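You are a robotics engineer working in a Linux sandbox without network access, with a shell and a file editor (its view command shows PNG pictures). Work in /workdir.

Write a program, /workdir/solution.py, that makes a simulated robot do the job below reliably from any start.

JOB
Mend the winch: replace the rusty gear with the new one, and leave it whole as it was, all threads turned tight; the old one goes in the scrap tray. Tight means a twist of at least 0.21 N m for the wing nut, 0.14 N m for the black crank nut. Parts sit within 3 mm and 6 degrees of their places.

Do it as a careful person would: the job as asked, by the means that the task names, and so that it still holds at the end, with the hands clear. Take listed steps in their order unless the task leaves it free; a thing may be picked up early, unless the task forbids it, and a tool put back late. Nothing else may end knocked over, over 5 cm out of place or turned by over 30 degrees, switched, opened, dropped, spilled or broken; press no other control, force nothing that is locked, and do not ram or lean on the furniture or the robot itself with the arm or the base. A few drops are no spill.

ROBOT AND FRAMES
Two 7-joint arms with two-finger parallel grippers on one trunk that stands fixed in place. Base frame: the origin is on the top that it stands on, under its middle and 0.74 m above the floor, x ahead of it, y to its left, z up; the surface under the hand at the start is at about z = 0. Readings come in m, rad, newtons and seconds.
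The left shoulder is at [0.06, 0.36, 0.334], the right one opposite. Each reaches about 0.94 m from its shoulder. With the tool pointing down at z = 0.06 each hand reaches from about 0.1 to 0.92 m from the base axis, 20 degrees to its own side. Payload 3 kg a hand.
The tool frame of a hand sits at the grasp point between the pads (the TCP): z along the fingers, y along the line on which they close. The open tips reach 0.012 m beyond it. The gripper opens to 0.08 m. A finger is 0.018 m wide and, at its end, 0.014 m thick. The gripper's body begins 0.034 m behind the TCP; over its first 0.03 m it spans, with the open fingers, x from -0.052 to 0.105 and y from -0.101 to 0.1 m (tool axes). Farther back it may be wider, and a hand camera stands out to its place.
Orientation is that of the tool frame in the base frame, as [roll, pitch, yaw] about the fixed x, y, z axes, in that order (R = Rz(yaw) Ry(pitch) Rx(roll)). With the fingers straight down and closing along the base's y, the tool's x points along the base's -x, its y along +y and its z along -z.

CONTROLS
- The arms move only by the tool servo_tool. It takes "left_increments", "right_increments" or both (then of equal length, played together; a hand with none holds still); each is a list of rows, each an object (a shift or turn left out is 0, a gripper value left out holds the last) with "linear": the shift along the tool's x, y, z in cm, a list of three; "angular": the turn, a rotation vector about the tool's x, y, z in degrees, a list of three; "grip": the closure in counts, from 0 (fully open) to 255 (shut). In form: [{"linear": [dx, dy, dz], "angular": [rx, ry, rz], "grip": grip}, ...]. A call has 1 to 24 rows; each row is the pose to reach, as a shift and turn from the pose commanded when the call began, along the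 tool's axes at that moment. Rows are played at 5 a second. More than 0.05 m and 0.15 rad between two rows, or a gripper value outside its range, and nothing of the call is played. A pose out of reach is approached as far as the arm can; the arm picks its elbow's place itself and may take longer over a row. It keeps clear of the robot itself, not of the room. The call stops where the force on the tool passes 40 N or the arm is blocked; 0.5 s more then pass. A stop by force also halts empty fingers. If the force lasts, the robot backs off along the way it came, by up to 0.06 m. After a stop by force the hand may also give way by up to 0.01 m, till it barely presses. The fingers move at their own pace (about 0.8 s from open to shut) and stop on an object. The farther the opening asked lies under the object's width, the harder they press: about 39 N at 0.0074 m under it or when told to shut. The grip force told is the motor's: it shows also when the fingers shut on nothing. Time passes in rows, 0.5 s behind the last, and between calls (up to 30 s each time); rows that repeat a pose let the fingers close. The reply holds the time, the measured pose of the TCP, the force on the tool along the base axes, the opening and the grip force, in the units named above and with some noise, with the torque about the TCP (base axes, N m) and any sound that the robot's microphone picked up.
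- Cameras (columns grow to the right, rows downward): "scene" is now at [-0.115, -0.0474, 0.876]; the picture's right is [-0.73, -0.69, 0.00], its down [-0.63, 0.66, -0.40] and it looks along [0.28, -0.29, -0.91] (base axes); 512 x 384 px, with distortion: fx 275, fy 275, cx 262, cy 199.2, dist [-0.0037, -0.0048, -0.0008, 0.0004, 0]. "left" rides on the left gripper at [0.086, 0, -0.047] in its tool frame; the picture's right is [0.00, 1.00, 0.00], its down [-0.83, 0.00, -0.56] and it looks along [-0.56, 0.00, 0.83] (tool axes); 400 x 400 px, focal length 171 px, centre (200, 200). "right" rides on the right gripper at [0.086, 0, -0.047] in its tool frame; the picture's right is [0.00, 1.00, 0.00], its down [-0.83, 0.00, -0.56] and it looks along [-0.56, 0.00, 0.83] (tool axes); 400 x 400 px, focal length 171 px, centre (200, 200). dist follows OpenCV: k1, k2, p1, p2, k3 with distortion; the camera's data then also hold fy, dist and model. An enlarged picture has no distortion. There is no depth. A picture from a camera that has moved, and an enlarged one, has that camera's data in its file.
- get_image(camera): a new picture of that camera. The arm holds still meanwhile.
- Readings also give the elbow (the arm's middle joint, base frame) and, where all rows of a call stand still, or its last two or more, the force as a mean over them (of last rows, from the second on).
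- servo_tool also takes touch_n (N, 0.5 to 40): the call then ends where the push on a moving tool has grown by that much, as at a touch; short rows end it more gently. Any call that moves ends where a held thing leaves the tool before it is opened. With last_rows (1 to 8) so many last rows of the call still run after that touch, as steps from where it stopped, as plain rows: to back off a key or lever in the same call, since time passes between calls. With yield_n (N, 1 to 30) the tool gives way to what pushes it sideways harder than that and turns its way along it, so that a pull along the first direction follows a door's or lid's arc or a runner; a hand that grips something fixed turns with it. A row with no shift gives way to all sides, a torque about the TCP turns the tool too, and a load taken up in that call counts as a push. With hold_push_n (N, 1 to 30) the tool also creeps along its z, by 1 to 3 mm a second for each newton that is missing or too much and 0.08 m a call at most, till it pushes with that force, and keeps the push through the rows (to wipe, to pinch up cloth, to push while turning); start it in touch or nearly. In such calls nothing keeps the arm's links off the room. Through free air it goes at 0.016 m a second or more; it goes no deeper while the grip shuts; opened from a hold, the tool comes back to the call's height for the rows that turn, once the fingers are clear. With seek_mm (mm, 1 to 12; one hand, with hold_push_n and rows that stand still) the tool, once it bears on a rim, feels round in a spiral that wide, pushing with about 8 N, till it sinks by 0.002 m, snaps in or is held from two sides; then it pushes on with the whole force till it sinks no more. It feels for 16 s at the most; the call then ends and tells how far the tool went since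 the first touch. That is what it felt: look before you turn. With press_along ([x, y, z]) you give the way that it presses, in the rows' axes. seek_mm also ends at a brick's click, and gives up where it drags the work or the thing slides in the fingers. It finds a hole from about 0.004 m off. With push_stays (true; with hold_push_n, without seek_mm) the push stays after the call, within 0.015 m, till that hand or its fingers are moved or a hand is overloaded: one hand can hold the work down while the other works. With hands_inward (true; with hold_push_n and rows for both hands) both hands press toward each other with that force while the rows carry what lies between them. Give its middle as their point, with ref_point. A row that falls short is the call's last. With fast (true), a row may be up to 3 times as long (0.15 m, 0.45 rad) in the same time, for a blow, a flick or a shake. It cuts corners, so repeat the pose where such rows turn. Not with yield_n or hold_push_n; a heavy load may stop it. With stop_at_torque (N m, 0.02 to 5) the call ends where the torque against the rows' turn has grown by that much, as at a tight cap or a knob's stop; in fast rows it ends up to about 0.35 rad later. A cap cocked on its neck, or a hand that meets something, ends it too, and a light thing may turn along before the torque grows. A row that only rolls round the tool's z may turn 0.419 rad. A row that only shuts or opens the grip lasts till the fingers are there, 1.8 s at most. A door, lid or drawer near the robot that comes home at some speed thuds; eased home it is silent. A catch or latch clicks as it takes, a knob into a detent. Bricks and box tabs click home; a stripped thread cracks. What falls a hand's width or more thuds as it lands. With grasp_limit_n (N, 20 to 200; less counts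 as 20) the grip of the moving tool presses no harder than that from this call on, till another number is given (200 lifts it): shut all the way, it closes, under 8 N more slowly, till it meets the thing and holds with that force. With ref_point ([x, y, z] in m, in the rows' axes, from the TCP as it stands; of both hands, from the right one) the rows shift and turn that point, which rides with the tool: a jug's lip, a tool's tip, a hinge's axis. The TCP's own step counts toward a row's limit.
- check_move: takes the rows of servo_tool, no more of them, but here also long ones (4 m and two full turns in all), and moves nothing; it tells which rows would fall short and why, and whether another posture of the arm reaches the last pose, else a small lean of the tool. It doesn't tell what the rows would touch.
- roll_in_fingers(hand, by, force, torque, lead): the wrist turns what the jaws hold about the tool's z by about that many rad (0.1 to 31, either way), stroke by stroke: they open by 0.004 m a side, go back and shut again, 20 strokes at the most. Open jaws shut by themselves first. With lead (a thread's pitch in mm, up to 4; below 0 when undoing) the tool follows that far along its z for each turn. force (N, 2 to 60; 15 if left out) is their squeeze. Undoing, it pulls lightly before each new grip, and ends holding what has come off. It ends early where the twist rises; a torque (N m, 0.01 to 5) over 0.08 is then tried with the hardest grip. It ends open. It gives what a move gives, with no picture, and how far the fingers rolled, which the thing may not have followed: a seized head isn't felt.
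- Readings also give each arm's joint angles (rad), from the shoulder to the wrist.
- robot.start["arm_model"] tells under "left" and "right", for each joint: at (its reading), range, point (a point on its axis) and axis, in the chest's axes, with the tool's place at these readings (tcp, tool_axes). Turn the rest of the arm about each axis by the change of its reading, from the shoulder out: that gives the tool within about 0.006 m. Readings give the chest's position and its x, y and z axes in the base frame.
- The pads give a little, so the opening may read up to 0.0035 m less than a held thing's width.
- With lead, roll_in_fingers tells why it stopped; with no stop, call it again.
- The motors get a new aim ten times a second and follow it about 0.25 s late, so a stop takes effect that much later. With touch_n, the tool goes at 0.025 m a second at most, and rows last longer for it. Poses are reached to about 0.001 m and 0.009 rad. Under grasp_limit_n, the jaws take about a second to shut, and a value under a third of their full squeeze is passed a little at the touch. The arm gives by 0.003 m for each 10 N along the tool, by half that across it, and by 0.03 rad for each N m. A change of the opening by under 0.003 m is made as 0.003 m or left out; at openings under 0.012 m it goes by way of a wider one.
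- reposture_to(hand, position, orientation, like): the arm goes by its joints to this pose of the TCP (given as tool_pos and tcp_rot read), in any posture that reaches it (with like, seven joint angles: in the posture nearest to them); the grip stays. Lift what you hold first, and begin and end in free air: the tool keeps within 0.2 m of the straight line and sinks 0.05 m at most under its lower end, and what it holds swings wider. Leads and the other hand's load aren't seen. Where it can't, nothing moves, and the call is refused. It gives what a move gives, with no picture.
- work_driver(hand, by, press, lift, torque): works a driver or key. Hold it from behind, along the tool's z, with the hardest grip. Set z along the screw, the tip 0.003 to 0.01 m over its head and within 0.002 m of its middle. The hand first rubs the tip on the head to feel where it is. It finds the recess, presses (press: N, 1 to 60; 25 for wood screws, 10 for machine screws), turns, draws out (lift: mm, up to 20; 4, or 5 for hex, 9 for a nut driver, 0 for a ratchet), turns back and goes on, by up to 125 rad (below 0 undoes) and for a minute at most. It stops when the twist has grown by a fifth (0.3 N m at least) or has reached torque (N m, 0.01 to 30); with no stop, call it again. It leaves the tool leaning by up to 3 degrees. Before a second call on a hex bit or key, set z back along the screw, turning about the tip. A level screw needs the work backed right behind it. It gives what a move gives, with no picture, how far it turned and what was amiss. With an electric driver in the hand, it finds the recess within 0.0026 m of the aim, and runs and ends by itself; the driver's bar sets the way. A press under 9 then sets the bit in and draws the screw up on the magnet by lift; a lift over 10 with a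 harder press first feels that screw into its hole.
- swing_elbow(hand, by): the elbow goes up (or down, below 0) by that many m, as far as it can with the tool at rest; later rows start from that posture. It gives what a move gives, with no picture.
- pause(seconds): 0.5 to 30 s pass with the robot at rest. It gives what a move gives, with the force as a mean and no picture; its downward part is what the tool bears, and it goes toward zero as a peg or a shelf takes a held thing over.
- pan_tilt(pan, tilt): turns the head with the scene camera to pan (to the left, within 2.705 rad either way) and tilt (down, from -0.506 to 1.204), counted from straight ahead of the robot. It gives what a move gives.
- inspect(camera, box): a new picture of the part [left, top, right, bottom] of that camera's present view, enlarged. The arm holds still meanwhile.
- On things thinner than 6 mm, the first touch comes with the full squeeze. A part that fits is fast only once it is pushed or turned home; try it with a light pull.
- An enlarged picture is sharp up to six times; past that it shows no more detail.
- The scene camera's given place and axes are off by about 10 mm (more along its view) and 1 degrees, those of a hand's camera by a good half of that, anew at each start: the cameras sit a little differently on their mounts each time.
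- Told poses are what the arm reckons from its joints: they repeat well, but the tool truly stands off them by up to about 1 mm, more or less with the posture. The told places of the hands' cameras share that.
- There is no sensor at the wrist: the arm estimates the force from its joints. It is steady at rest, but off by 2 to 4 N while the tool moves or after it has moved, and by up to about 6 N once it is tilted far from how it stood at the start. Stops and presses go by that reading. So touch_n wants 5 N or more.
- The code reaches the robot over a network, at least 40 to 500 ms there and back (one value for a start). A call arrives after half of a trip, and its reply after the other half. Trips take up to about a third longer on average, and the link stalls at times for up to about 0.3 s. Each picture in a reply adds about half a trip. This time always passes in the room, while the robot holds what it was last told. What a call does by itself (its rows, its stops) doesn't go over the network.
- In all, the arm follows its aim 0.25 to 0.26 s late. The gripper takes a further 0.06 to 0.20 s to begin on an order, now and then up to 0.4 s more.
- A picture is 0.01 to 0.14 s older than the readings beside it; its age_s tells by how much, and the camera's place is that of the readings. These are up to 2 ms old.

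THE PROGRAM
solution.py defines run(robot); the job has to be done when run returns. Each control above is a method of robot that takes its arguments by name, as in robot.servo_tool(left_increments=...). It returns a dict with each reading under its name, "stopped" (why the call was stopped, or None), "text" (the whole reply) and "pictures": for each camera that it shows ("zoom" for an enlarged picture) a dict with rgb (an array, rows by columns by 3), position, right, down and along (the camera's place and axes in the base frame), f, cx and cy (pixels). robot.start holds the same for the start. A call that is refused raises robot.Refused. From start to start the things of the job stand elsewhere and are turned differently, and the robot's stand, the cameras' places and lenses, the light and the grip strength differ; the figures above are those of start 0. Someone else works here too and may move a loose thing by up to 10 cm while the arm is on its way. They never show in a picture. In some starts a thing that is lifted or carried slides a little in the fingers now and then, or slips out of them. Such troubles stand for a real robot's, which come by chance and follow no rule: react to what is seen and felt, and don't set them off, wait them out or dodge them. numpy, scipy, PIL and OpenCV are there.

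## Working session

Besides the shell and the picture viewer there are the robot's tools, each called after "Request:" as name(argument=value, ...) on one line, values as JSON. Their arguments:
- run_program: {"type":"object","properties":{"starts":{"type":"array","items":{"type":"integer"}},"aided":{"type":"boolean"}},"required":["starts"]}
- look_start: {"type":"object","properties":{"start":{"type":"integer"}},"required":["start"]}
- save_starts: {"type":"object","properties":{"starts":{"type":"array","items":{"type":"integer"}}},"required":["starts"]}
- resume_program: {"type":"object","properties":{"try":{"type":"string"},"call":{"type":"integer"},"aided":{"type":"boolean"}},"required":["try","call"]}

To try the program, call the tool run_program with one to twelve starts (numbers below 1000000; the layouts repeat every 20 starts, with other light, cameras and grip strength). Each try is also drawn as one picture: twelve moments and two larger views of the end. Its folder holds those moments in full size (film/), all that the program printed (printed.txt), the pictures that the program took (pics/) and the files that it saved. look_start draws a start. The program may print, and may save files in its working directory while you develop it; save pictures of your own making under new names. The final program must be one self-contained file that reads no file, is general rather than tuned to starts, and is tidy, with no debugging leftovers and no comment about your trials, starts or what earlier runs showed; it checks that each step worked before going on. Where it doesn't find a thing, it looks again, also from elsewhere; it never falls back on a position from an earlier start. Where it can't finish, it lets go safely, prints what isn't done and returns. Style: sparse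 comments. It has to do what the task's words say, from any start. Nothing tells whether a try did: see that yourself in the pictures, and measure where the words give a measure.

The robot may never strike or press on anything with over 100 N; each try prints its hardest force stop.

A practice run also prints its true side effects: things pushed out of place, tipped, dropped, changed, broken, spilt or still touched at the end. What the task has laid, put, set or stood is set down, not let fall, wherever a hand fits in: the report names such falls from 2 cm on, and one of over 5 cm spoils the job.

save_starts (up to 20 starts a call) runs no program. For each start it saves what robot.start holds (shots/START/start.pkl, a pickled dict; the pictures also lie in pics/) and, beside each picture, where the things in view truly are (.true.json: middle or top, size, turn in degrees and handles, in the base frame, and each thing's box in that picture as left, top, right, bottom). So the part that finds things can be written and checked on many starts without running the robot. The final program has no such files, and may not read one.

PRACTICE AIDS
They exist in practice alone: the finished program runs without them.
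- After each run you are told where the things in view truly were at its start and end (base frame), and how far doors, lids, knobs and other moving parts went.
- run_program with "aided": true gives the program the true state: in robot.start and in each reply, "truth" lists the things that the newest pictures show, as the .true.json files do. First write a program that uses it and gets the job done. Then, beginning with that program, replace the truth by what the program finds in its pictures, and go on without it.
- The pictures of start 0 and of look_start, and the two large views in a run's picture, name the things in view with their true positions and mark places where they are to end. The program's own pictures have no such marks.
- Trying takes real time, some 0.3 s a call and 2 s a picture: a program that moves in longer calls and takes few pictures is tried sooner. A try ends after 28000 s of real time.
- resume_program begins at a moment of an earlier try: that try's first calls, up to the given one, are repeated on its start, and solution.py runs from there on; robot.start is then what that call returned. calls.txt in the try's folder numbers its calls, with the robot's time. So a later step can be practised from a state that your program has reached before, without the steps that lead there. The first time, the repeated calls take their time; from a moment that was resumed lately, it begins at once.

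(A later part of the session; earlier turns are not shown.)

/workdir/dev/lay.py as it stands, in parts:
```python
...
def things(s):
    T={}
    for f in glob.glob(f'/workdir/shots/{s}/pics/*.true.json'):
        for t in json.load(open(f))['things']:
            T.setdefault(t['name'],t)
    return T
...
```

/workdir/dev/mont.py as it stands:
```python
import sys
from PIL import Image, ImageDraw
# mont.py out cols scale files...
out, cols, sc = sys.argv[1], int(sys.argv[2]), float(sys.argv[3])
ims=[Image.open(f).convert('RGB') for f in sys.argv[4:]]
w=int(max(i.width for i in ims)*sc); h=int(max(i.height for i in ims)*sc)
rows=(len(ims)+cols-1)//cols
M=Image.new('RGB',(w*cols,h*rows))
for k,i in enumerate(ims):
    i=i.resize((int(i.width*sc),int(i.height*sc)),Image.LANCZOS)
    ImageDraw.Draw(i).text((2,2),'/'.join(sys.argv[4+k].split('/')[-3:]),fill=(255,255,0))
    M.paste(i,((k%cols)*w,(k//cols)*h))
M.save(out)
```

View /tmp/m1.png

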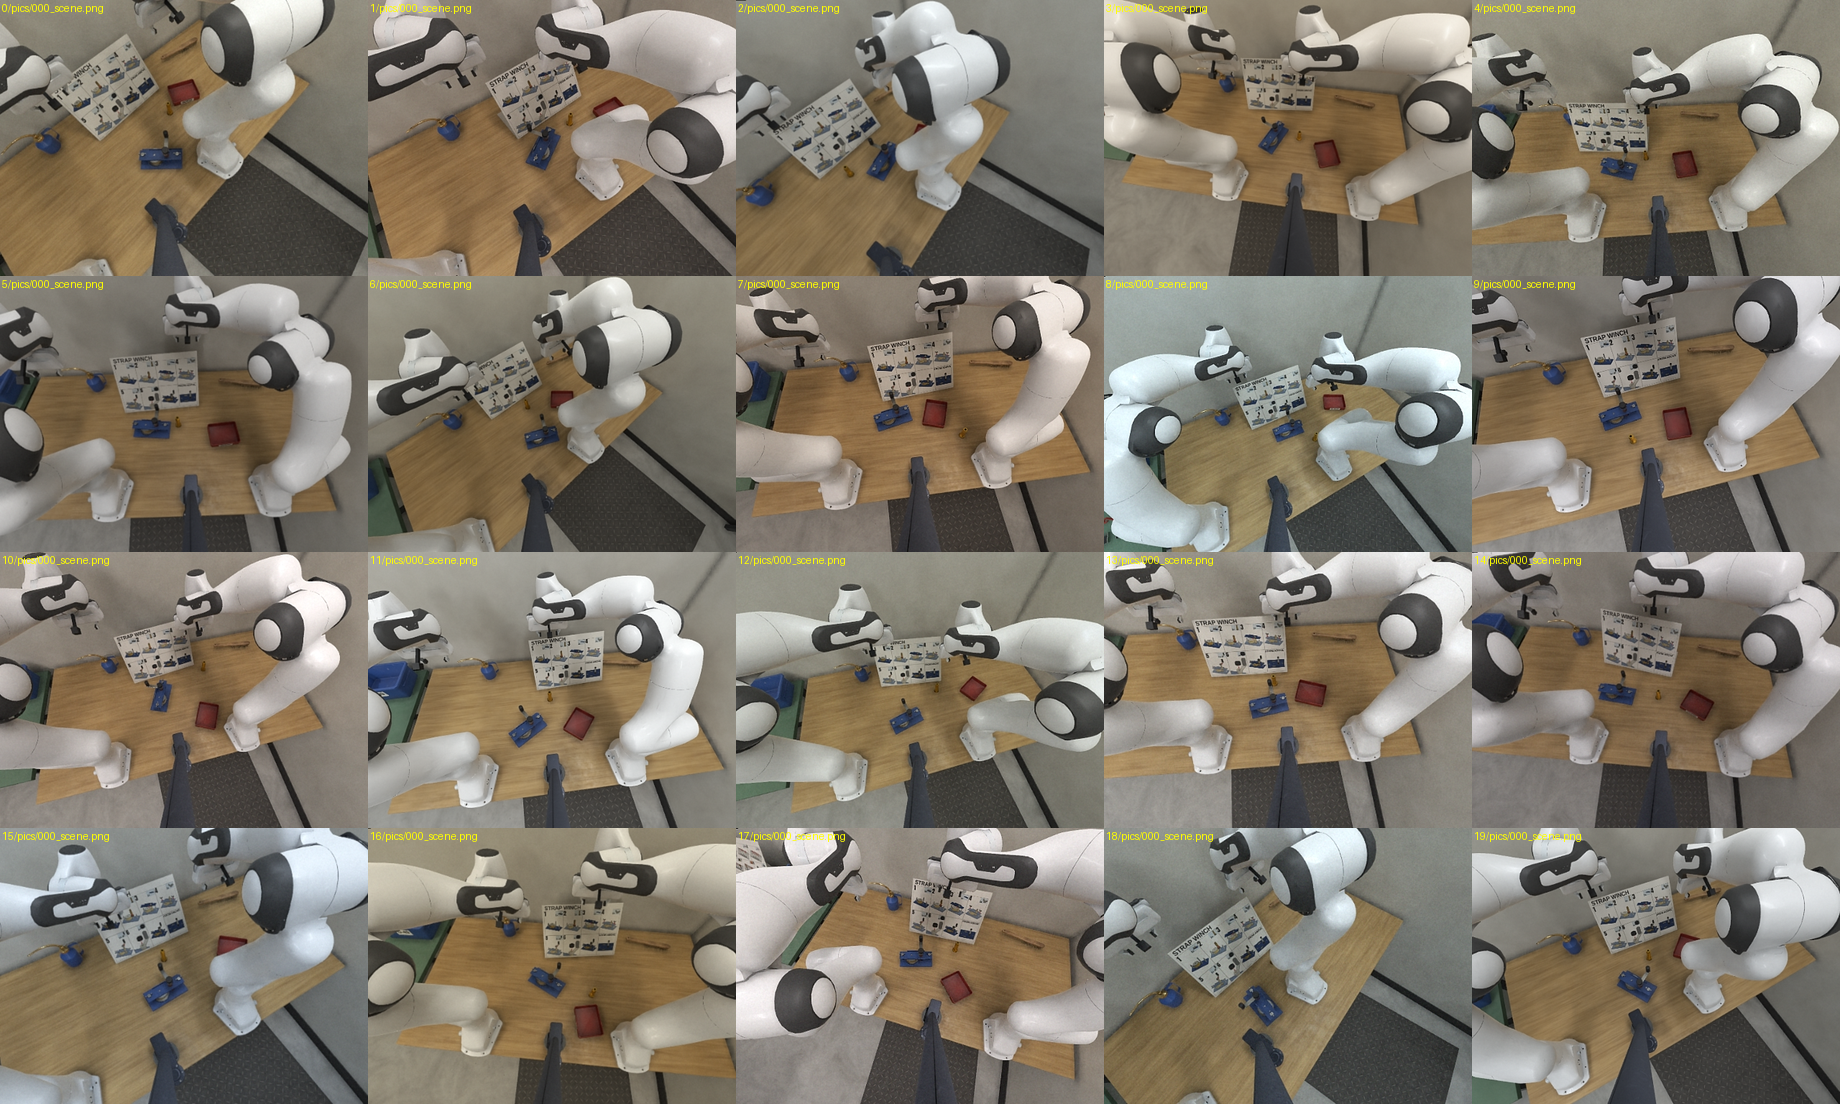

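```bash
mkdir -p /workdir/src; cd /workdir; cat > src/10_geometry.py <<'EOF'
import math

import cv2
import numpy as np
from scipy.spatial.transform import Rotation

PI = math.pi
X, Y, Z = np.eye(3)


def wrap(a, period=2 * PI):
    return (a + period / 2) % period - period / 2


def norm(v):
    return float(np.linalg.norm(v))


def unit(v):
    return v / (np.linalg.norm(v, axis=-1, keepdims=True) + 1e-12)


def turn(vector):
    return Rotation.from_rotvec(vector).as_matrix()


def turn_vector(R):
    return Rotation.from_matrix(R).as_rotvec()


def pose(p=(0, 0, 0), R=None):
    T = np.eye(4)
    T[:3, 3] = p
    if R is not None:
        T[:3, :3] = R
    return T


def level(p, yaw=0.0):
    return pose(p, turn(yaw * Z))


def inverse(T):
    return pose(-T[:3, :3].T @ T[:3, 3], T[:3, :3].T)


def apply(T, points):
    return np.asarray(points, float) @ T[:3, :3].T + T[:3, 3]


def moved(T, shift):
    return pose(T[:3, 3] + shift, T[:3, :3])


def heading(T):
    return math.atan2(T[1, 0] - T[0, 1], T[0, 0] + T[1, 1])


def lean(T):
    return math.acos(np.clip(T[2, 2], -1, 1))


def circle(count):
    a = (np.arange(count) + 0.5) * 2 * PI / count
    return np.c_[np.cos(a), np.sin(a), np.zeros(count)]


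class Shape:
    """Edge samples, round walls and convex solids of a rigid thing, in metres."""

    def __init__(self, spacing=0.002):
        self.spacing = spacing
        self.edges = np.zeros((0, 4, 3))  # point, tangent, normals of the two faces
        self.walls, self.solids = [], []

    def edge(self, points, tangent, first, second):
        block = np.stack(np.broadcast_arrays(points, tangent, first, second), 1)
        self.edges = np.concatenate([self.edges, block])
        return self

    def line(self, a, b, first, second):
        count = max(1, int(norm(b - a) / self.spacing + 0.3))
        steps = (np.arange(count)[:, None] + 0.5) / count
        return self.edge(a + steps * (b - a), unit(b - a), first, second)

    def ring(self, x, y, radius, z, face=Z, outer=False):
        out = circle(max(12, int(2 * PI * radius / self.spacing)))
        return self.edge([x, y, z] + radius * out, np.cross(Z, out), face, out if outer else face)

    def outline(self, corners, z, face=Z):
        corners = np.c_[corners, np.full(len(corners), z)]
        for a, b in zip(corners, np.roll(corners, -1, 0)):
            self.line(a, b, face, face)
        return self

    def prism(self, corners, low, high, edges='top foot sides'):
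        corners = np.c_[corners, np.zeros(len(corners))]
        nexts = np.roll(corners, -1, 0)
        outs = unit(np.cross(nexts - corners, Z))
        for a, b, out, before in zip(corners, nexts, outs, np.roll(outs, 1, 0)):
            if 'top' in edges:
                self.line(a + high * Z, b + high * Z, Z, out)
            if 'foot' in edges:
                self.line(a + low * Z, b + low * Z, -Z, out)
            if 'sides' in edges:
                self.line(a + low * Z, a + high * Z, before, out)
        planes = np.r_[np.c_[outs, -(outs * corners).sum(1)], [[0, 0, 1, -high], [0, 0, -1, low]]]
        self.solids.append((planes, np.r_[corners + low * Z, corners + high * Z]))
        return self

    def box(self, x0, x1, y0, y1, low, high, edges='top foot sides'):
        return self.prism(np.array([[x0, y0], [x1, y0], [x1, y1], [x0, y1]]), low, high, edges)

    def cylinder(self, x, y, radius, low, high, edges='top foot sides'):
        if 'top' in edges:
            self.ring(x, y, radius, high, Z, True)
        if 'foot' in edges:
            self.ring(x, y, radius, low, -Z, True)
        if 'sides' in edges:
            self.walls.append((np.array([x, y, low]), np.array([x, y, high]), radius))
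        return self.prism([x, y] + radius * circle(16)[:, :2], low, high, '')

    def add(self, other, T=np.eye(4)):
        edges = other.edges @ T[:3, :3].T
        edges[:, 0] += T[:3, 3]
        self.edges = np.concatenate([self.edges, edges])
        self.walls += [(apply(T, a), apply(T, b), radius) for a, b, radius in other.walls]
        self.solids += [(planes @ inverse(T), apply(T, hull)) for planes, hull in other.solids]
        return self

    def corners(self):
        return np.concatenate([hull for _, hull in self.solids])

    def hides(self, points, eye):
        hidden = np.zeros(len(points), bool)
        for planes, _ in self.solids:
            start = points @ planes[:, :3].T + planes[:, 3] + 0.0003
            slope = planes[:, :3] @ eye + planes[:, 3] + 0.0003 - start
            cross = -start / np.where(abs(slope) < 1e-12, 1e-12, slope)
            enter = np.where(slope < 0, cross, 0).max(1).clip(0)
            leave = np.where(slope >= 0, cross, 1).min(1).clip(None, 1)
            hidden |= enter < leave
        return hidden

    def seen_from(self, eye):
        """Points and tangents of the edges and outlines that are visible from eye."""
        sight = unit(eye - self.edges[:, 0])
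        facing = np.maximum((sight * self.edges[:, 2]).sum(1), (sight * self.edges[:, 3]).sum(1)) > 0.03
        found = [self.edges[facing, :2]]
        for a, b, radius in self.walls:
            axis = unit(b - a)
            across = eye - a - axis * (axis @ (eye - a))
            if norm(across) > 2 * radius:
                c = radius / norm(across)
                count = max(1, int(norm(b - a) / self.spacing + 0.3))
                middle = a + (np.arange(count)[:, None] + 0.5) / count * (b - a) + radius * c * unit(across)
                side = radius * math.sqrt(1 - c * c) * np.cross(axis, unit(across))
                found += [np.stack(np.broadcast_arrays(middle + s * side, axis), 1) for s in (-1, 1)]
        found = np.concatenate(found)
        found = found[~self.hides(found[:, 0], eye)]
        return found[:, 0], found[:, 1]
EOF
cat > dev/lib.py <<'EOF'
import glob,json,sys,os
for _f in sorted(glob.glob('/workdir/src/[1-4]*.py')):
    exec(compile(open(_f).read(),_f,'exec'),globals())
np.set_printoptions(precision=4,suppress=True,linewidth=200)
def loadpic(f):
    f=f.replace('.png','').replace('.json','')
    if not f.startswith('/'): f='/workdir/'+f
    p=json.load(open(f+'.json')); p={k:(np.array(v) if isinstance(v,list) else v) for k,v in p.items()}
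    p['rgb']=cv2.imread(f+'.png')[:,:,::-1].copy(); p['name']=f
    return p
def sheet(ims,cols,out):
    h=max(i.shape[0] for i in ims); w=max(i.shape[1] for i in ims)
    M=np.zeros((h*((len(ims)+cols-1)//cols),w*cols,3),np.uint8)
    for k,i in enumerate(ims): M[(k//cols)*h:(k//cols)*h+i.shape[0],(k%cols)*w:(k%cols)*w+i.shape[1]]=i
    cv2.imwrite(out,M[:,:,::-1])
EOF
ls runs/004_start5/pics runs/005_start5/pics runs/010_start5/pics | grep png | tr '\n' ' '; python3 dev/mont.py /tmp/m1.png 5 0.9 runs/004_start5/pics/*zoom.png; grep -h '"position"' runs/00[2-9]*/pics/000_right.json | cut -c1-80 | sort | uniq -c; python3 - <<'EOF'
import pickle,numpy as np
from scipy.spatial.transform import Rotation as R
for i in range(0,20,2):
    s=pickle.load(open(f'/workdir/shots/{i}/start.pkl','rb'))
    for a in ('left','right'):
        p=s['pictures'][a]; Rt=R.from_euler('xyz',s[a+'_tcp_rot']).as_matrix()
        print(i,a,np.round(Rt.T@(p['position']-s[a+'_tool_pos']),4),np.round(Rt.T@p['along'],3),p['f'],end=' | ')
    print()
EOF
```

```text
000_left.png 000_right.png 000_scene.png 002_zoom.png 005_zoom.png 007_zoom.png 011_zoom.png 012_zoom.png 013_zoom.png 016_zoom.png 017_zoom.png 018_zoom.png 020_zoom.png 021_zoom.png 022_zoom.png 025_zoom.png 026_zoom.png 027_zoom.png 000_left.png 000_right.png 000_scene.png 005_zoom.png 007_zoom.png 010_zoom.png 013_zoom.png 016_zoom.png 018_zoom.png 109_zoom.png 112_zoom.png 117_zoom.png 126_zoom.png 133_zoom.png 216_zoom.png 223_zoom.png 231_zoom.png 285_zoom.png 293_zoom.png       1 {"position": [0.2774, -0.4042, 0.3795], "right": [-0.0006, 1.0, -0.0016], "down"
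      4 {"position": [0.5848, -0.0042, 0.3469], "right": [0.0017, 1.0, 0.001], "down": [
0 left [ 0.0851  0.0004 -0.0473] [-0.561 -0.     0.827] 170.7 | 0 right [ 0.0855  0.0005 -0.0471] [-0.561  0.     0.828] 170.7 | 
2 left [ 0.0858  0.0012 -0.0475] [-0.563  0.001  0.826] 170.7 | 2 right [ 0.0862  0.0006 -0.0471] [-0.563  0.001  0.826] 170.7 | 
4 left [ 0.087   0.0002 -0.0472] [-0.562 -0.001  0.827] 170.7 | 4 right [ 0.0864  0.0003 -0.0472] [-0.562 -0.001  0.827] 170.7 | 
6 left [ 0.0863 -0.001  -0.0475] [-0.562  0.     0.827] 170.7 | 6 right [ 0.0858 -0.0006 -0.0471] [-0.562  0.     0.827] 170.7 | 
8 left [ 0.0873 -0.     -0.0471] [-0.562 -0.     0.827] 170.7 | 8 right [ 0.0863 -0.     -0.0472] [-0.562 -0.     0.827] 170.7 | 
10 left [ 0.0866  0.0006 -0.0472] [-0.562  0.001  0.827] 170.7 | 10 right [ 0.0862 -0.0001 -0.0474] [-0.562  0.001  0.827] 170.7 | 
12 left [ 0.0862 -0.0013 -0.0473] [-0.564  0.     0.826] 170.7 | 12 right [ 0.0853 -0.0009 -0.0471] [-0.564 -0.001  0.826] 170.7 | 
14 left [ 0.0861 -0.0012 -0.0476] [-0.562 -0.     0.827] 170.7 | 14 right [ 0.0858 -0.0006 -0.0474] [-0.563 -0.001  0.826] 170.7 | 
16 left [ 0.0849  0.0012 -0.0473] [-0.563 -0.003  0.826] 170.7 | 16 right [ 0.0856  0.0006 -0.0472] [-0.563 -0.003  0.827] 170.7 | 
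18 left [ 0.0854 -0.0012 -0.0472] [-0.56   0.     0.829] 170.7 | 18 right [ 0.0853 -0.0007 -0.0476] [-0.561  0.001  0.828] 170.7 | 
```

View /tmp/m1.png

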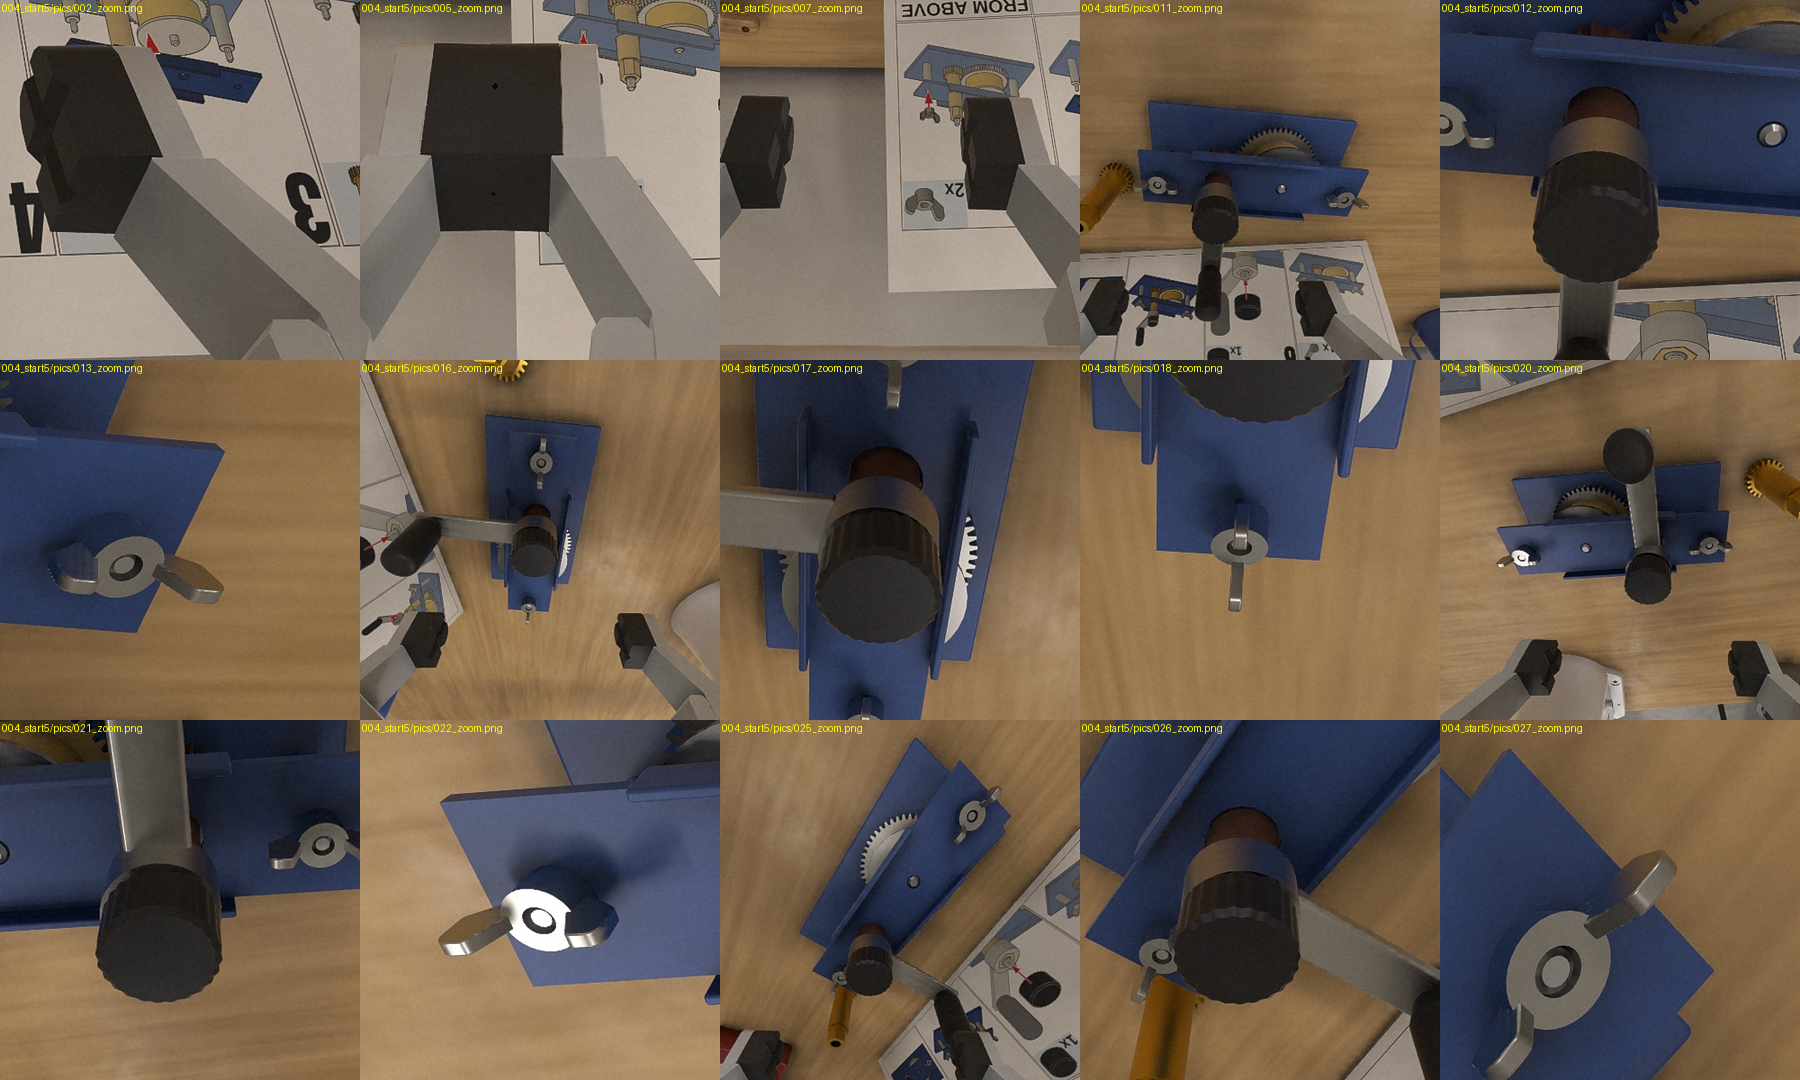

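```bash
cd /workdir; cat > src/20_shapes.py <<'EOF'


G = dict(base_l=0.095, base_w=0.05, base_h=0.008, stud=0.076, spindle=0.029, drum=-0.0235, post_r=0.007, post_h=0.054,
         stud_r=0.003, stud_h=0.068, drum_r=0.0345, drum_h=0.05, pin_r=0.004, pin_h=0.058, shaft_r=0.005, shaft_h=0.1,
         tip_r=0.004, tip_h=0.11, washer_r=0.009,
         plate_l=0.092, plate_w=0.023, plate_h=0.004, fl_l=0.045, fl_w=0.026, fl_i=0.023, fl_h=0.012, hole_s=0.0035, hole_p=0.0045, hole_g=0.0108,
         teeth_r=0.015, teeth_h=0.012, sleeve_r=0.01, sleeve_h=0.072, hex=0.0085, gear_h=0.087, bore=0.0053,
         knob_r=0.0147, knob_h=0.016,
         hub_r=0.0145, hub_h=0.016, hub_hex=0.0088, arm_w=0.009, arm_l=0.087, arm_h=0.004, handle=0.075, handle_r=0.009, handle_h=0.048,
         wing_r=0.0075, wing_h=0.01, wing_hole=0.003, wing_t=0.0015, wing_l=0.0165, wing_top=0.019, wing_in=0.005,
         pad_x=0.009, pad_x2=0.009, pad_tip=0.012, pad_back=-0.012, pad_t=0.009, pad_t2=0.009, fin_t=0.014, fin_t2=0.014, pad_in=0.0)


def hexagon(flat):
    return circle(6)[:, :2] * flat / math.cos(PI / 6)


def frame_shape(g=G):
    s = Shape(0.003).box(-g['base_l'], g['base_l'], -g['base_w'], g['base_w'], 0, g['base_h'])
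    s.spacing = 0.002
    for x in (-g['stud'], g['stud']):
        s.cylinder(x, 0, g['post_r'], g['base_h'], g['post_h'], 'top sides')
        s.cylinder(x, 0, g['stud_r'], g['post_h'], g['stud_h'], 'sides')
    s.cylinder(g['drum'], 0, 0.04, 0.012, 0.024, '')
    s.cylinder(g['drum'], 0, g['drum_r'], 0.024, g['drum_h'], 'top')
    s.cylinder(g['drum'], 0, g['pin_r'], g['drum_h'], g['pin_h'], '')
    s.cylinder(g['spindle'], 0, g['washer_r'], g['base_h'], 0.012, 'top')
    s.cylinder(g['spindle'], 0, g['shaft_r'], 0.012, g['shaft_h'], 'sides')
    return s.cylinder(g['spindle'], 0, g['tip_r'], g['shaft_h'], g['tip_h'], 'sides')


def plate_shape(g=G):
    s = Shape(0.002).box(-g['plate_l'], g['plate_l'], -g['plate_w'], g['plate_w'], 0, g['plate_h'])
    s.box(-g['fl_l'], g['fl_l'], g['fl_i'], g['fl_w'], 0, g['fl_h'])
    s.box(-g['fl_l'], g['fl_l'], -g['fl_w'], -g['fl_i'], 0, g['fl_h'])
    for x, radius in ((-g['stud'], g['hole_s']), (g['stud'], g['hole_s']), (g['drum'], g['hole_p']), (g['spindle'], g['hole_g'])):
        s.ring(x, 0, radius, g['plate_h'])
    return s


def gear_shape(g=G):
    s = Shape(0.0015).cylinder(0, 0, g['teeth_r'], 0, g['teeth_h'], '')
    s.cylinder(0, 0, g['sleeve_r'], g['teeth_h'], g['sleeve_h'])
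    return s.prism(hexagon(g['hex']), g['sleeve_h'], g['gear_h'], 'top sides').ring(0, 0, g['bore'], g['gear_h'])


def knob_shape(g=G):
    return Shape(0.0015).cylinder(0, 0, g['knob_r'], 0, g['knob_h'])


def crank_shape(g=G):
    s = Shape(0.0015).cylinder(0, 0, g['hub_r'], 0, g['hub_h']).outline(hexagon(g['hub_hex']), g['hub_h'])
    s.box(-g['arm_w'], g['arm_w'], 0.011, g['arm_l'], 0, g['arm_h'])
    return s.cylinder(0, g['handle'], g['handle_r'], g['arm_h'], g['handle_h'], 'sides')


def wing_shape(g=G):
    s = Shape(0.001).cylinder(0, 0, g['wing_r'], 0, g['wing_h']).ring(0, 0, g['wing_hole'], g['wing_h'])
    s.box(g['wing_in'], g['wing_l'], -g['wing_t'], g['wing_t'], 0.003, g['wing_top'])
    return s.box(-g['wing_l'], -g['wing_in'], -g['wing_t'], g['wing_t'], 0.003, g['wing_top'])


def finger_shape(width, g=G):
    s = Shape(0.001)
    across = pose(R=np.array([Z, X, Y]).T)
    for side in (-1, 1):
        y = lambda d: side * (width / 2 + d)
        for a, a2, b, b2 in ((g['pad_in'], g['pad_in'], g['pad_t'], g['pad_t2']), (g['pad_t'], g['pad_t2'], g['fin_t'], g['fin_t2'])):
            c = np.array([[y(a2), g['pad_back']], [y(b2), g['pad_back']], [y(b), g['pad_tip']], [y(a), g['pad_tip']]])[::side]
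            s.add(Shape(0.001).prism(c, -g['pad_x2'], g['pad_x']), pose(R=np.array([Y, Z, X]).T))
    return s
EOF
cat > src/30_vision.py <<'EOF'


def sample(image, uv):
    """Bilinear values of image at an (n, k, 2) array of pixel places."""
    uv = (uv - 0.5).astype(np.float32)
    return cv2.remap(image, uv[..., 0], uv[..., 1], cv2.INTER_LINEAR, borderMode=cv2.BORDER_REPLICATE)


class Mount:
    """Where a hand's camera sits on its tool: as told, and the measured correction."""

    def __init__(self, told):
        self.told, self.error = told, np.zeros(6)

    def true(self):
        return self.told @ pose(self.error[:3], turn(self.error[3:]))


def camera_pose(picture):
    axes = np.c_[picture['right'], picture['down'], picture['along']]
    return pose(picture['position'], Rotation.from_matrix(axes).as_matrix())


class View:
    """A picture with its camera; for a hand's camera also the tool's pose and its fingers."""

    def __init__(self, picture, mount=None, width=None):
        self.rgb = np.ascontiguousarray(picture['rgb'][:, :, :3])
        self.image = cv2.GaussianBlur(self.rgb.astype(np.float32), (0, 0), 0.8)
        self.size = np.array(self.rgb.shape[1::-1])
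        self.f, self.centre = picture['f'], np.array([picture['cx'], picture['cy']])
        self.mount, self.told, self.fingers = mount, camera_pose(picture), None
        if mount:
            self.tool = self.told @ inverse(mount.told)
            if width is not None:
                self.fingers = finger_shape(width)

    def camera(self):
        return self.tool @ self.mount.true() if self.mount else self.told

    def project(self, points):
        c = apply(inverse(self.camera()), points)
        return self.f * c[..., :2] / np.maximum(c[..., 2:], 1e-3) + self.centre

    def on_level(self, uv, z):
        T = self.camera()
        rays = np.concatenate([(uv - self.centre) / self.f, np.ones(uv.shape[:-1] + (1,))], -1) @ T[:3, :3].T
        return T[:3, 3] + rays * ((z - T[2, 3]) / np.minimum(rays[..., 2:], -1e-3))

    def inside(self, uv, margin=3):
        return ((uv > margin) & (uv < self.size - margin)).all(-1)

    def visible(self, shape, T, others=()):
        """Visible edge points of a shape (its own axes), with their pixels and normals."""
        eye = self.camera()[:3, 3]
        points, tangents = shape.seen_from(apply(inverse(T), eye))
        world = apply(T, points)
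        uv = self.project(world)
        along = self.project(apply(T, points + 1e-4 * tangents)) - uv
        keep = self.inside(uv)
        if self.fingers and shape is not self.fingers:
            others = list(others) + [(self.fingers, self.tool)]
        for other, at in others:
            keep &= ~other.hides(apply(inverse(at), world), apply(inverse(at), eye))
        return points[keep], uv[keep], unit(along[keep])[:, ::-1] * [1, -1]

    def edges(self, uv, normals, reach):
        """The clearest edge near each pixel along its normal: offset and contrast."""
        steps = np.arange(-math.ceil(reach) - 1.5, math.ceil(reach) + 1.6, 0.5)
        line = uv[:, None] + steps[:, None] * normals[:, None]
        along = (normals[:, ::-1] * [1, -1])[:, None]
        values = sum(sample(self.image, line + k * along) for k in (-1.5, 0, 1.5)) / 3
        slope = np.linalg.norm(values[:, 4:] - values[:, :-4], axis=2)
        steps, rows = steps[2:-2], np.arange(len(uv))
        contrast = slope / (values[:, 2:-2].mean(2) + 30)
        peak = (slope[:, 1:-1] >= slope[:, :-2]) & (slope[:, 1:-1] > slope[:, 2:])
        merit = peak * np.sqrt(contrast[:, 1:-1].clip(0, 0.5)) * np.exp(-0.7 * (steps[1:-1] / reach) ** 2)
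        best = merit.argmax(1) + 1
        a, b, c = (slope[rows, best + k] for k in (-1, 0, 1))
        offset = steps[best] + (0.25 * (a - c) / np.minimum(a - 2 * b + c, -1e-6)).clip(-0.5, 0.5)
        return offset, contrast[rows, best] * peak[rows, best - 1]
EOF
cat > dev/geo.py <<'EOF'
from lib import *
TOLD=pose([0.086,0,-0.047],Rotation.from_matrix(np.array([[0,1,0],[-0.8277,0,-0.5612],[-0.5612,0,0.8277]]).T).as_matrix())
def draw(v,items,sc=2,col=(0,255,0)):
    im=cv2.resize(v.rgb,None,fx=sc,fy=sc,interpolation=cv2.INTER_CUBIC)
    im=(255*(im/255.)**0.75).astype(np.uint8)
    for k,(s,T) in enumerate(items):
        _,uv,n=v.visible(s,T,[o for j,o in enumerate(items) if j!=k])
        for u in uv: cv2.circle(im,(int((u[0]*sc-.5)*16),int((u[1]*sc-.5)*16)),12,col,-1,cv2.LINE_AA,4)
    return im
def winch(g,parts):
    s=frame_shape(g)
    if 'g' in parts: s.add(gear_shape(g),pose([g['spindle'],0,0.012]))
    if 'p' in parts: s.add(plate_shape(g),pose([0,0,g['post_h']]))
    if 'w' in parts:
        for x in (-1,1): s.add(wing_shape(g),pose([x*g['stud'],0,0.058]))
    if 'c' in parts: s.add(crank_shape(g),pose([g['spindle'],0,0.084]))
    if 'k' in parts: s.add(knob_shape(g),pose([g['spindle'],0,0.1]))
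    return s
EOF
cat > /tmp/t1.py <<'EOF'
import sys; sys.path.insert(0,'/workdir/dev')
from geo import *
m=Mount(TOLD)
W=level([0.337,0.196,0],math.radians(-95))
ims=[]
for n in ('011','016','020','025'):
    v=View(loadpic(f'runs/004_start5/pics/{n}_zoom'),m)
    ims.append(draw(v,[(winch(G,'gpwck'),W),(finger_shape(0.08),v.tool)]))
sheet(ims,2,'/tmp/m1.png')
EOF
python3 /tmp/t1.py
```

```text
(no output)
```

View /tmp/m1.png

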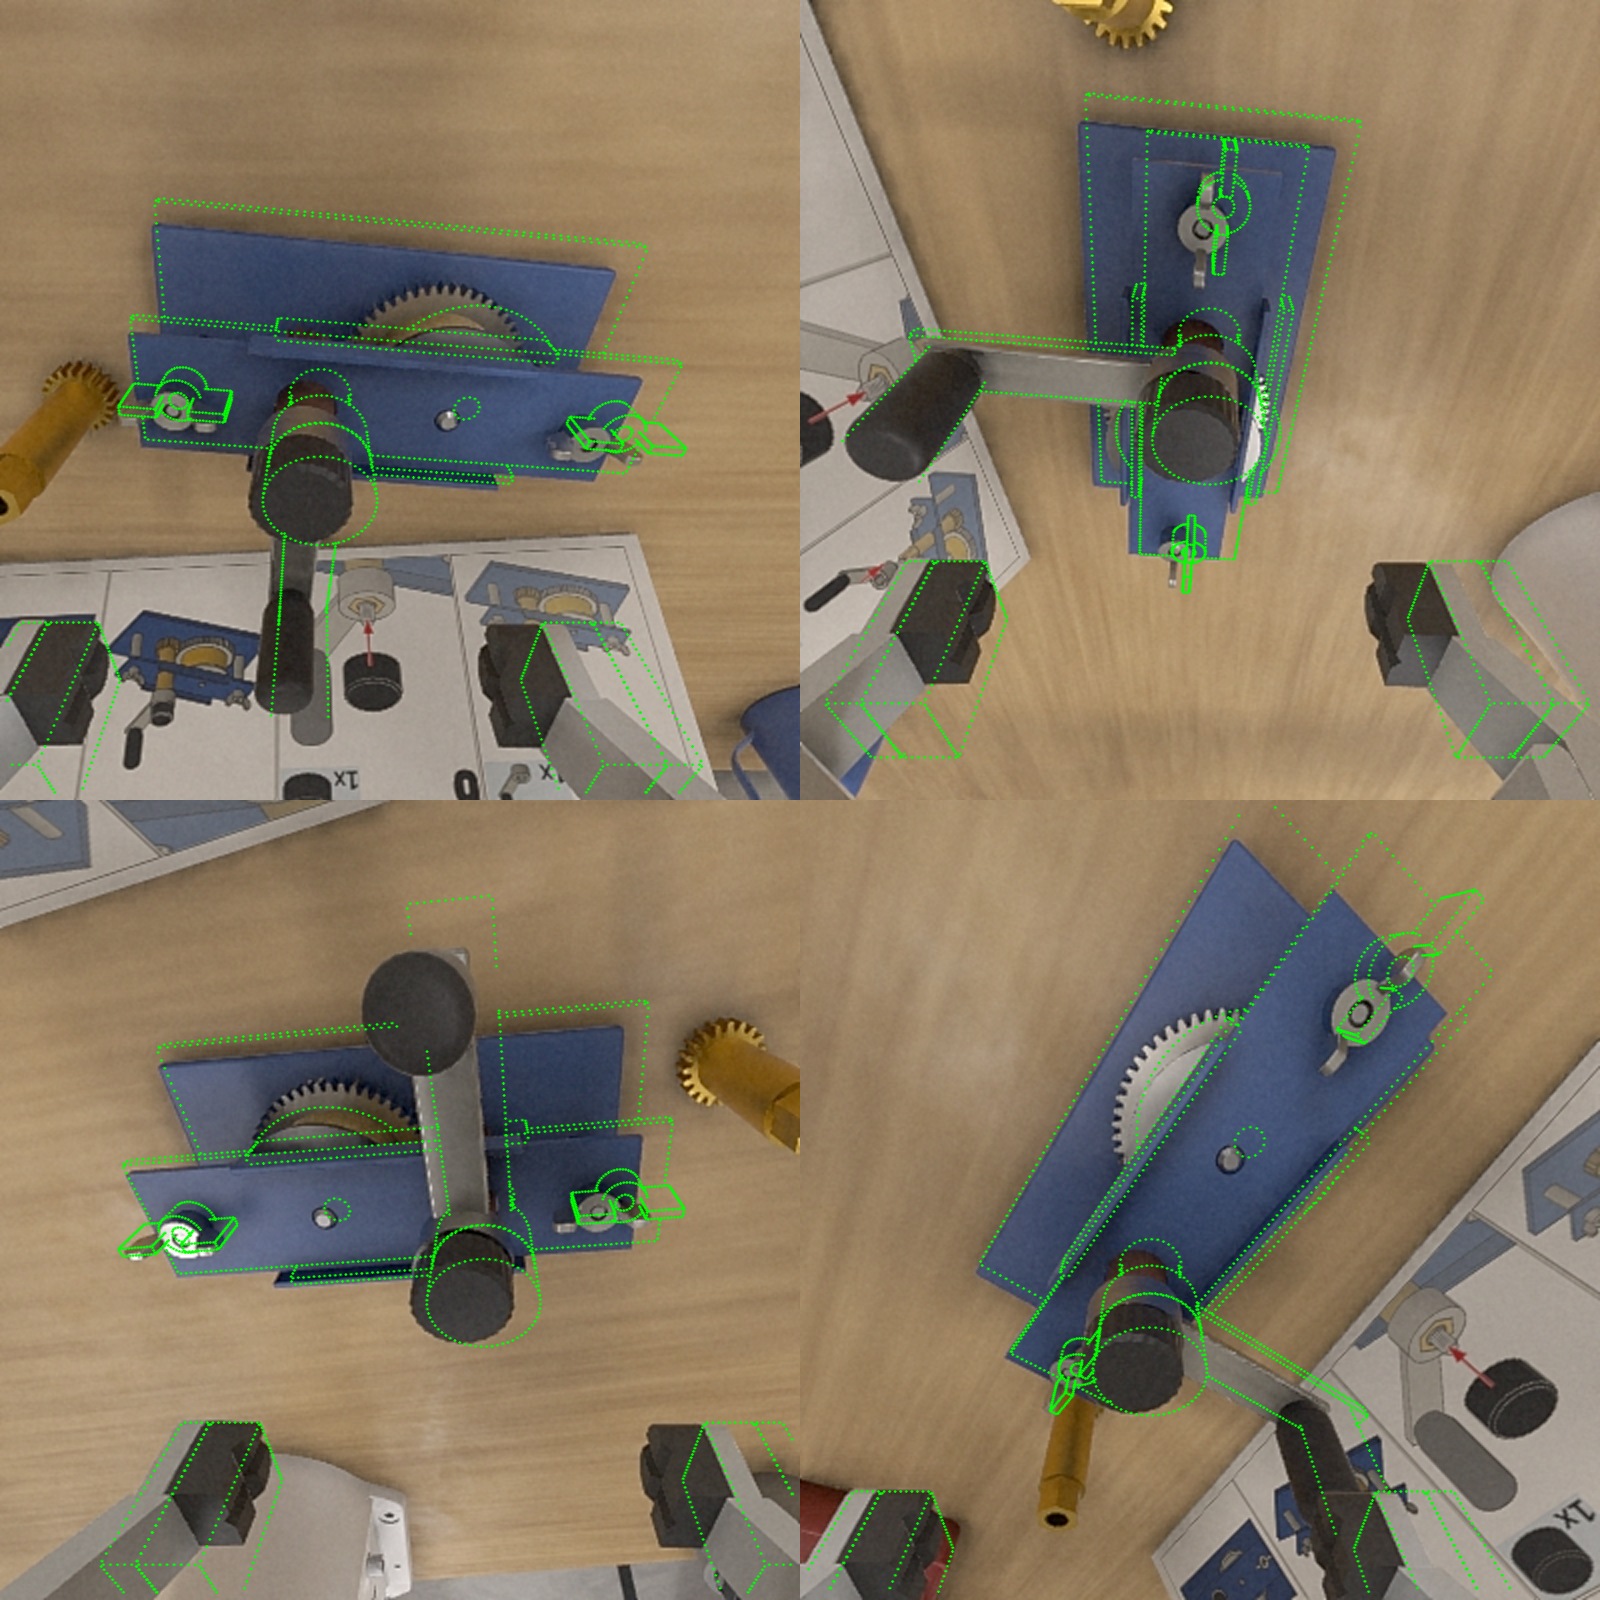

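```bash
cd /workdir; cat >> dev/geo.py <<'EOF'
from scipy.optimize import least_squares
def nudge(T,x): return pose(T[:3,3]+x[:3],turn(x[3:])@T[:3,:3])
def measure(obs,poses,mount,g,free,free_poses,fix_mount=False,reaches=(4,3,2,1.5,1.5),verbose=True,sig=0.002):
    """obs: list of (view, builder(g)->shape, key or 'tool'); poses: dict key->T"""
    keys=list(free_poses); g0=dict(g)
    for reach in reaches:
        data=[]
        for v,build,key in obs:
            s=build(g); T=v.tool if key=='tool' else poses[key]
            pts,uv,n=v.visible(s,T)
            off,c=v.edges(uv,n,reach*max(1,v.f/500))
            ok=c>0.06
            pts,uv,n,off,c=pts[ok],uv[ok],n[ok],off[ok],c[ok]
            eye=apply(inverse(T),v.camera()[:3,3])
            def allpts(s):
                hid=s.hides; s.hides=lambda p,e: np.zeros(len(p),bool)
                a=s.seen_from(eye)[0]; s.hides=hid; return a
            from scipy.spatial import cKDTree
            D=[]
            for k in free:
                h=dict(g); h[k]+=2e-6
                q=allpts(build(h)); d,i=cKDTree(q).query(pts)
                D.append(np.where(d[:,None]<1e-5,(q[i]-pts)/2e-6,0))
            data.append((v,key,pts,uv+off[:,None]*n,n,np.array(D).reshape(len(free),len(pts),3),np.clip(c/0.2,0,1)))
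        e0=mount.error.copy()
        def res(x):
            mount.error=e0+(0 if fix_mount else x[:6])
            out=[]
            for v,key,pts,e,n,D,w in data:
                T=v.tool if key=='tool' else nudge(poses[key],x[6+6*keys.index(key):][:6]) if key in keys else poses[key]
                p=pts+np.tensordot(x[6+6*len(keys):],D,1)
                out.append(((v.project(apply(T,p))-e)*n).sum(1)*w/max(1,v.f/500))
            out.append((np.array([g[k]-g0[k] for k in free])+x[6+6*len(keys):])/sig*0.3)
            out.append(x[:6+6*len(keys)]*10)
            for i,k in enumerate(keys):
                if free_poses[k]=='level': out.append(nudge(poses[k],x[6+6*i:][:6])[:2,2]*3000)
            return np.concatenate(out)
        r=least_squares(res,np.zeros(6+6*len(keys)+len(free)),loss='cauchy',f_scale=reach/3,x_scale=1e-3,max_nfev=15)
        res(r.x)
        for i,k in enumerate(keys): poses[k]=nudge(poses[k],r.x[6+6*i:][:6])
        for k,d in zip(free,r.x[6+6*len(keys):]): g[k]+=d
        if verbose: print('reach',reach,'median',np.median(abs(r.fun)).round(3),'mount',mount.error*1000)
    print({k:round(float(g[k])*1000,2) for k in free})
    for k in keys: print(k,poses[k][:3,3]*1000,np.degrees(heading(poses[k])).round(2),'tilt',np.degrees(poses[k][:2,2]))
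EOF
cat > /tmp/t1.py <<'EOF'
import sys; sys.path.insert(0,'/workdir/dev')
from geo import *
import pickle
m=Mount(TOLD)
W=level([0.337,0.196,0],math.radians(-95))
V={n:View(loadpic(f'runs/004_start5/pics/{n}_zoom'),m,0.08) for n in '011 012 013 016 017 018 020 021 022 025 026 027'.split()}
pin=[-0.0235,0,0.058]; wa=[0.076,0,0.068]; wb=[-0.076,0,0.068]; kn=[0.029,0,0.116]
C=[('011',[.095,-.05,.008],(153,228)),('011',[-.095,-.05,.008],(617,274)),('011',pin,(447,420)),('011',wa,(173,411)),('011',wb,(595,443)),('011',kn,(300,503)),
('016',[.095,.05,.008],(279,125)),('016',[.095,-.05,.008],(536,151)),('016',wa,(402,229)),('016',wb,(375,552)),('016',kn,(389,443)),
('020',[-.095,.05,.008],(160,266)),('020',[.095,.05,.008],(622,229)),('020',pin,(324,419)),('020',wb,(181,439)),('020',wa,(597,412)),('020',kn,(463,497)),
('025',pin,(430,359)),('025',wb,(561,212)),('025',kn,(334,566))]
def res(x):
    m.error=x[:6]; T=nudge(W,np.r_[x[6:9],0,0,x[9]])
    return np.concatenate([V[n].project(apply(T,p))-np.array(u)/2 for n,p,u in C])
r=least_squares(res,np.zeros(10)); print(r.x*1000,res(r.x).round(1))
P={'a':nudge(W,np.r_[r.x[6:9],0,0,r.x[9]])}
g=dict(G)
obs=[(v,lambda g:winch(g,'gpwck'),'a') for v in V.values()]
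measure(obs,P,m,g,'base_w plate_w plate_l fl_l fl_w fl_i drum stud spindle knob_r wing_r wing_hole hole_p'.split(),{'a':'level'})
pickle.dump((m.error,P,g),open('/tmp/cal.pkl','wb'))
sheet([draw(V[n],[(winch(g,'gpwck'),P['a']),(finger_shape(0.08),V[n].tool)]) for n in ('011','016','020','017')],2,'/tmp/m1.png')
EOF
time python3 /tmp/t1.py
```

```text
[   86.7281   125.2391   -26.7511    34.2961  -839.1281  1291.0223    27.5015   -30.6481    80.3833 -1545.6011] [ 1.4 -0.9 -0.8 -1.2 -0.9 -0.4  0.6 -0.8 -1.8  0.4  1.1 -0.6  0.3  0.2 -0.7  0.2  0.7 -0.8 -0.   2.6 -0.7 -0.4  0.7  0.  -0.4 -0.6  2.  -1.3 -0.5  0.  -0.  -0.8 -1.5  2.   0.3  0.9  0.  -1.1  0.5
  2.3]
reach 4 median 0.712 mount [  88.9275  102.4101  -27.7609   19.3578 -731.5329 1107.282 ]
reach 3 median 0.551 mount [  84.2307   74.3015  -21.3204   15.837  -611.4301  921.124 ]
reach 2 median 0.442 mount [  75.0398   48.1905  -15.1727   13.4286 -490.4469  736.7094]
reach 1.5 median 0.388 mount [  62.0618   21.671    -3.3668   11.7309 -371.108   557.4369]
reach 1.5 median 0.376 mount [  45.1397   17.5562  -19.2683   11.4626 -246.1861  370.8439]
{'base_w': 50.85, 'plate_w': 23.27, 'plate_l': 93.27, 'fl_l': 45.95, 'fl_w': 26.09, 'fl_i': 23.72, 'drum': -25.23, 'stud': 77.07, 'spindle': 29.38, 'knob_r': 14.79, 'wing_r': 7.6, 'wing_hole': 3.35, 'hole_p': 4.99}
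a [349.939  192.7792  14.4974] -120.99 tilt [ 0.0586 -0.1985]
real	0m11.277s
user	0m13.601s
sys	0m0.108s
```

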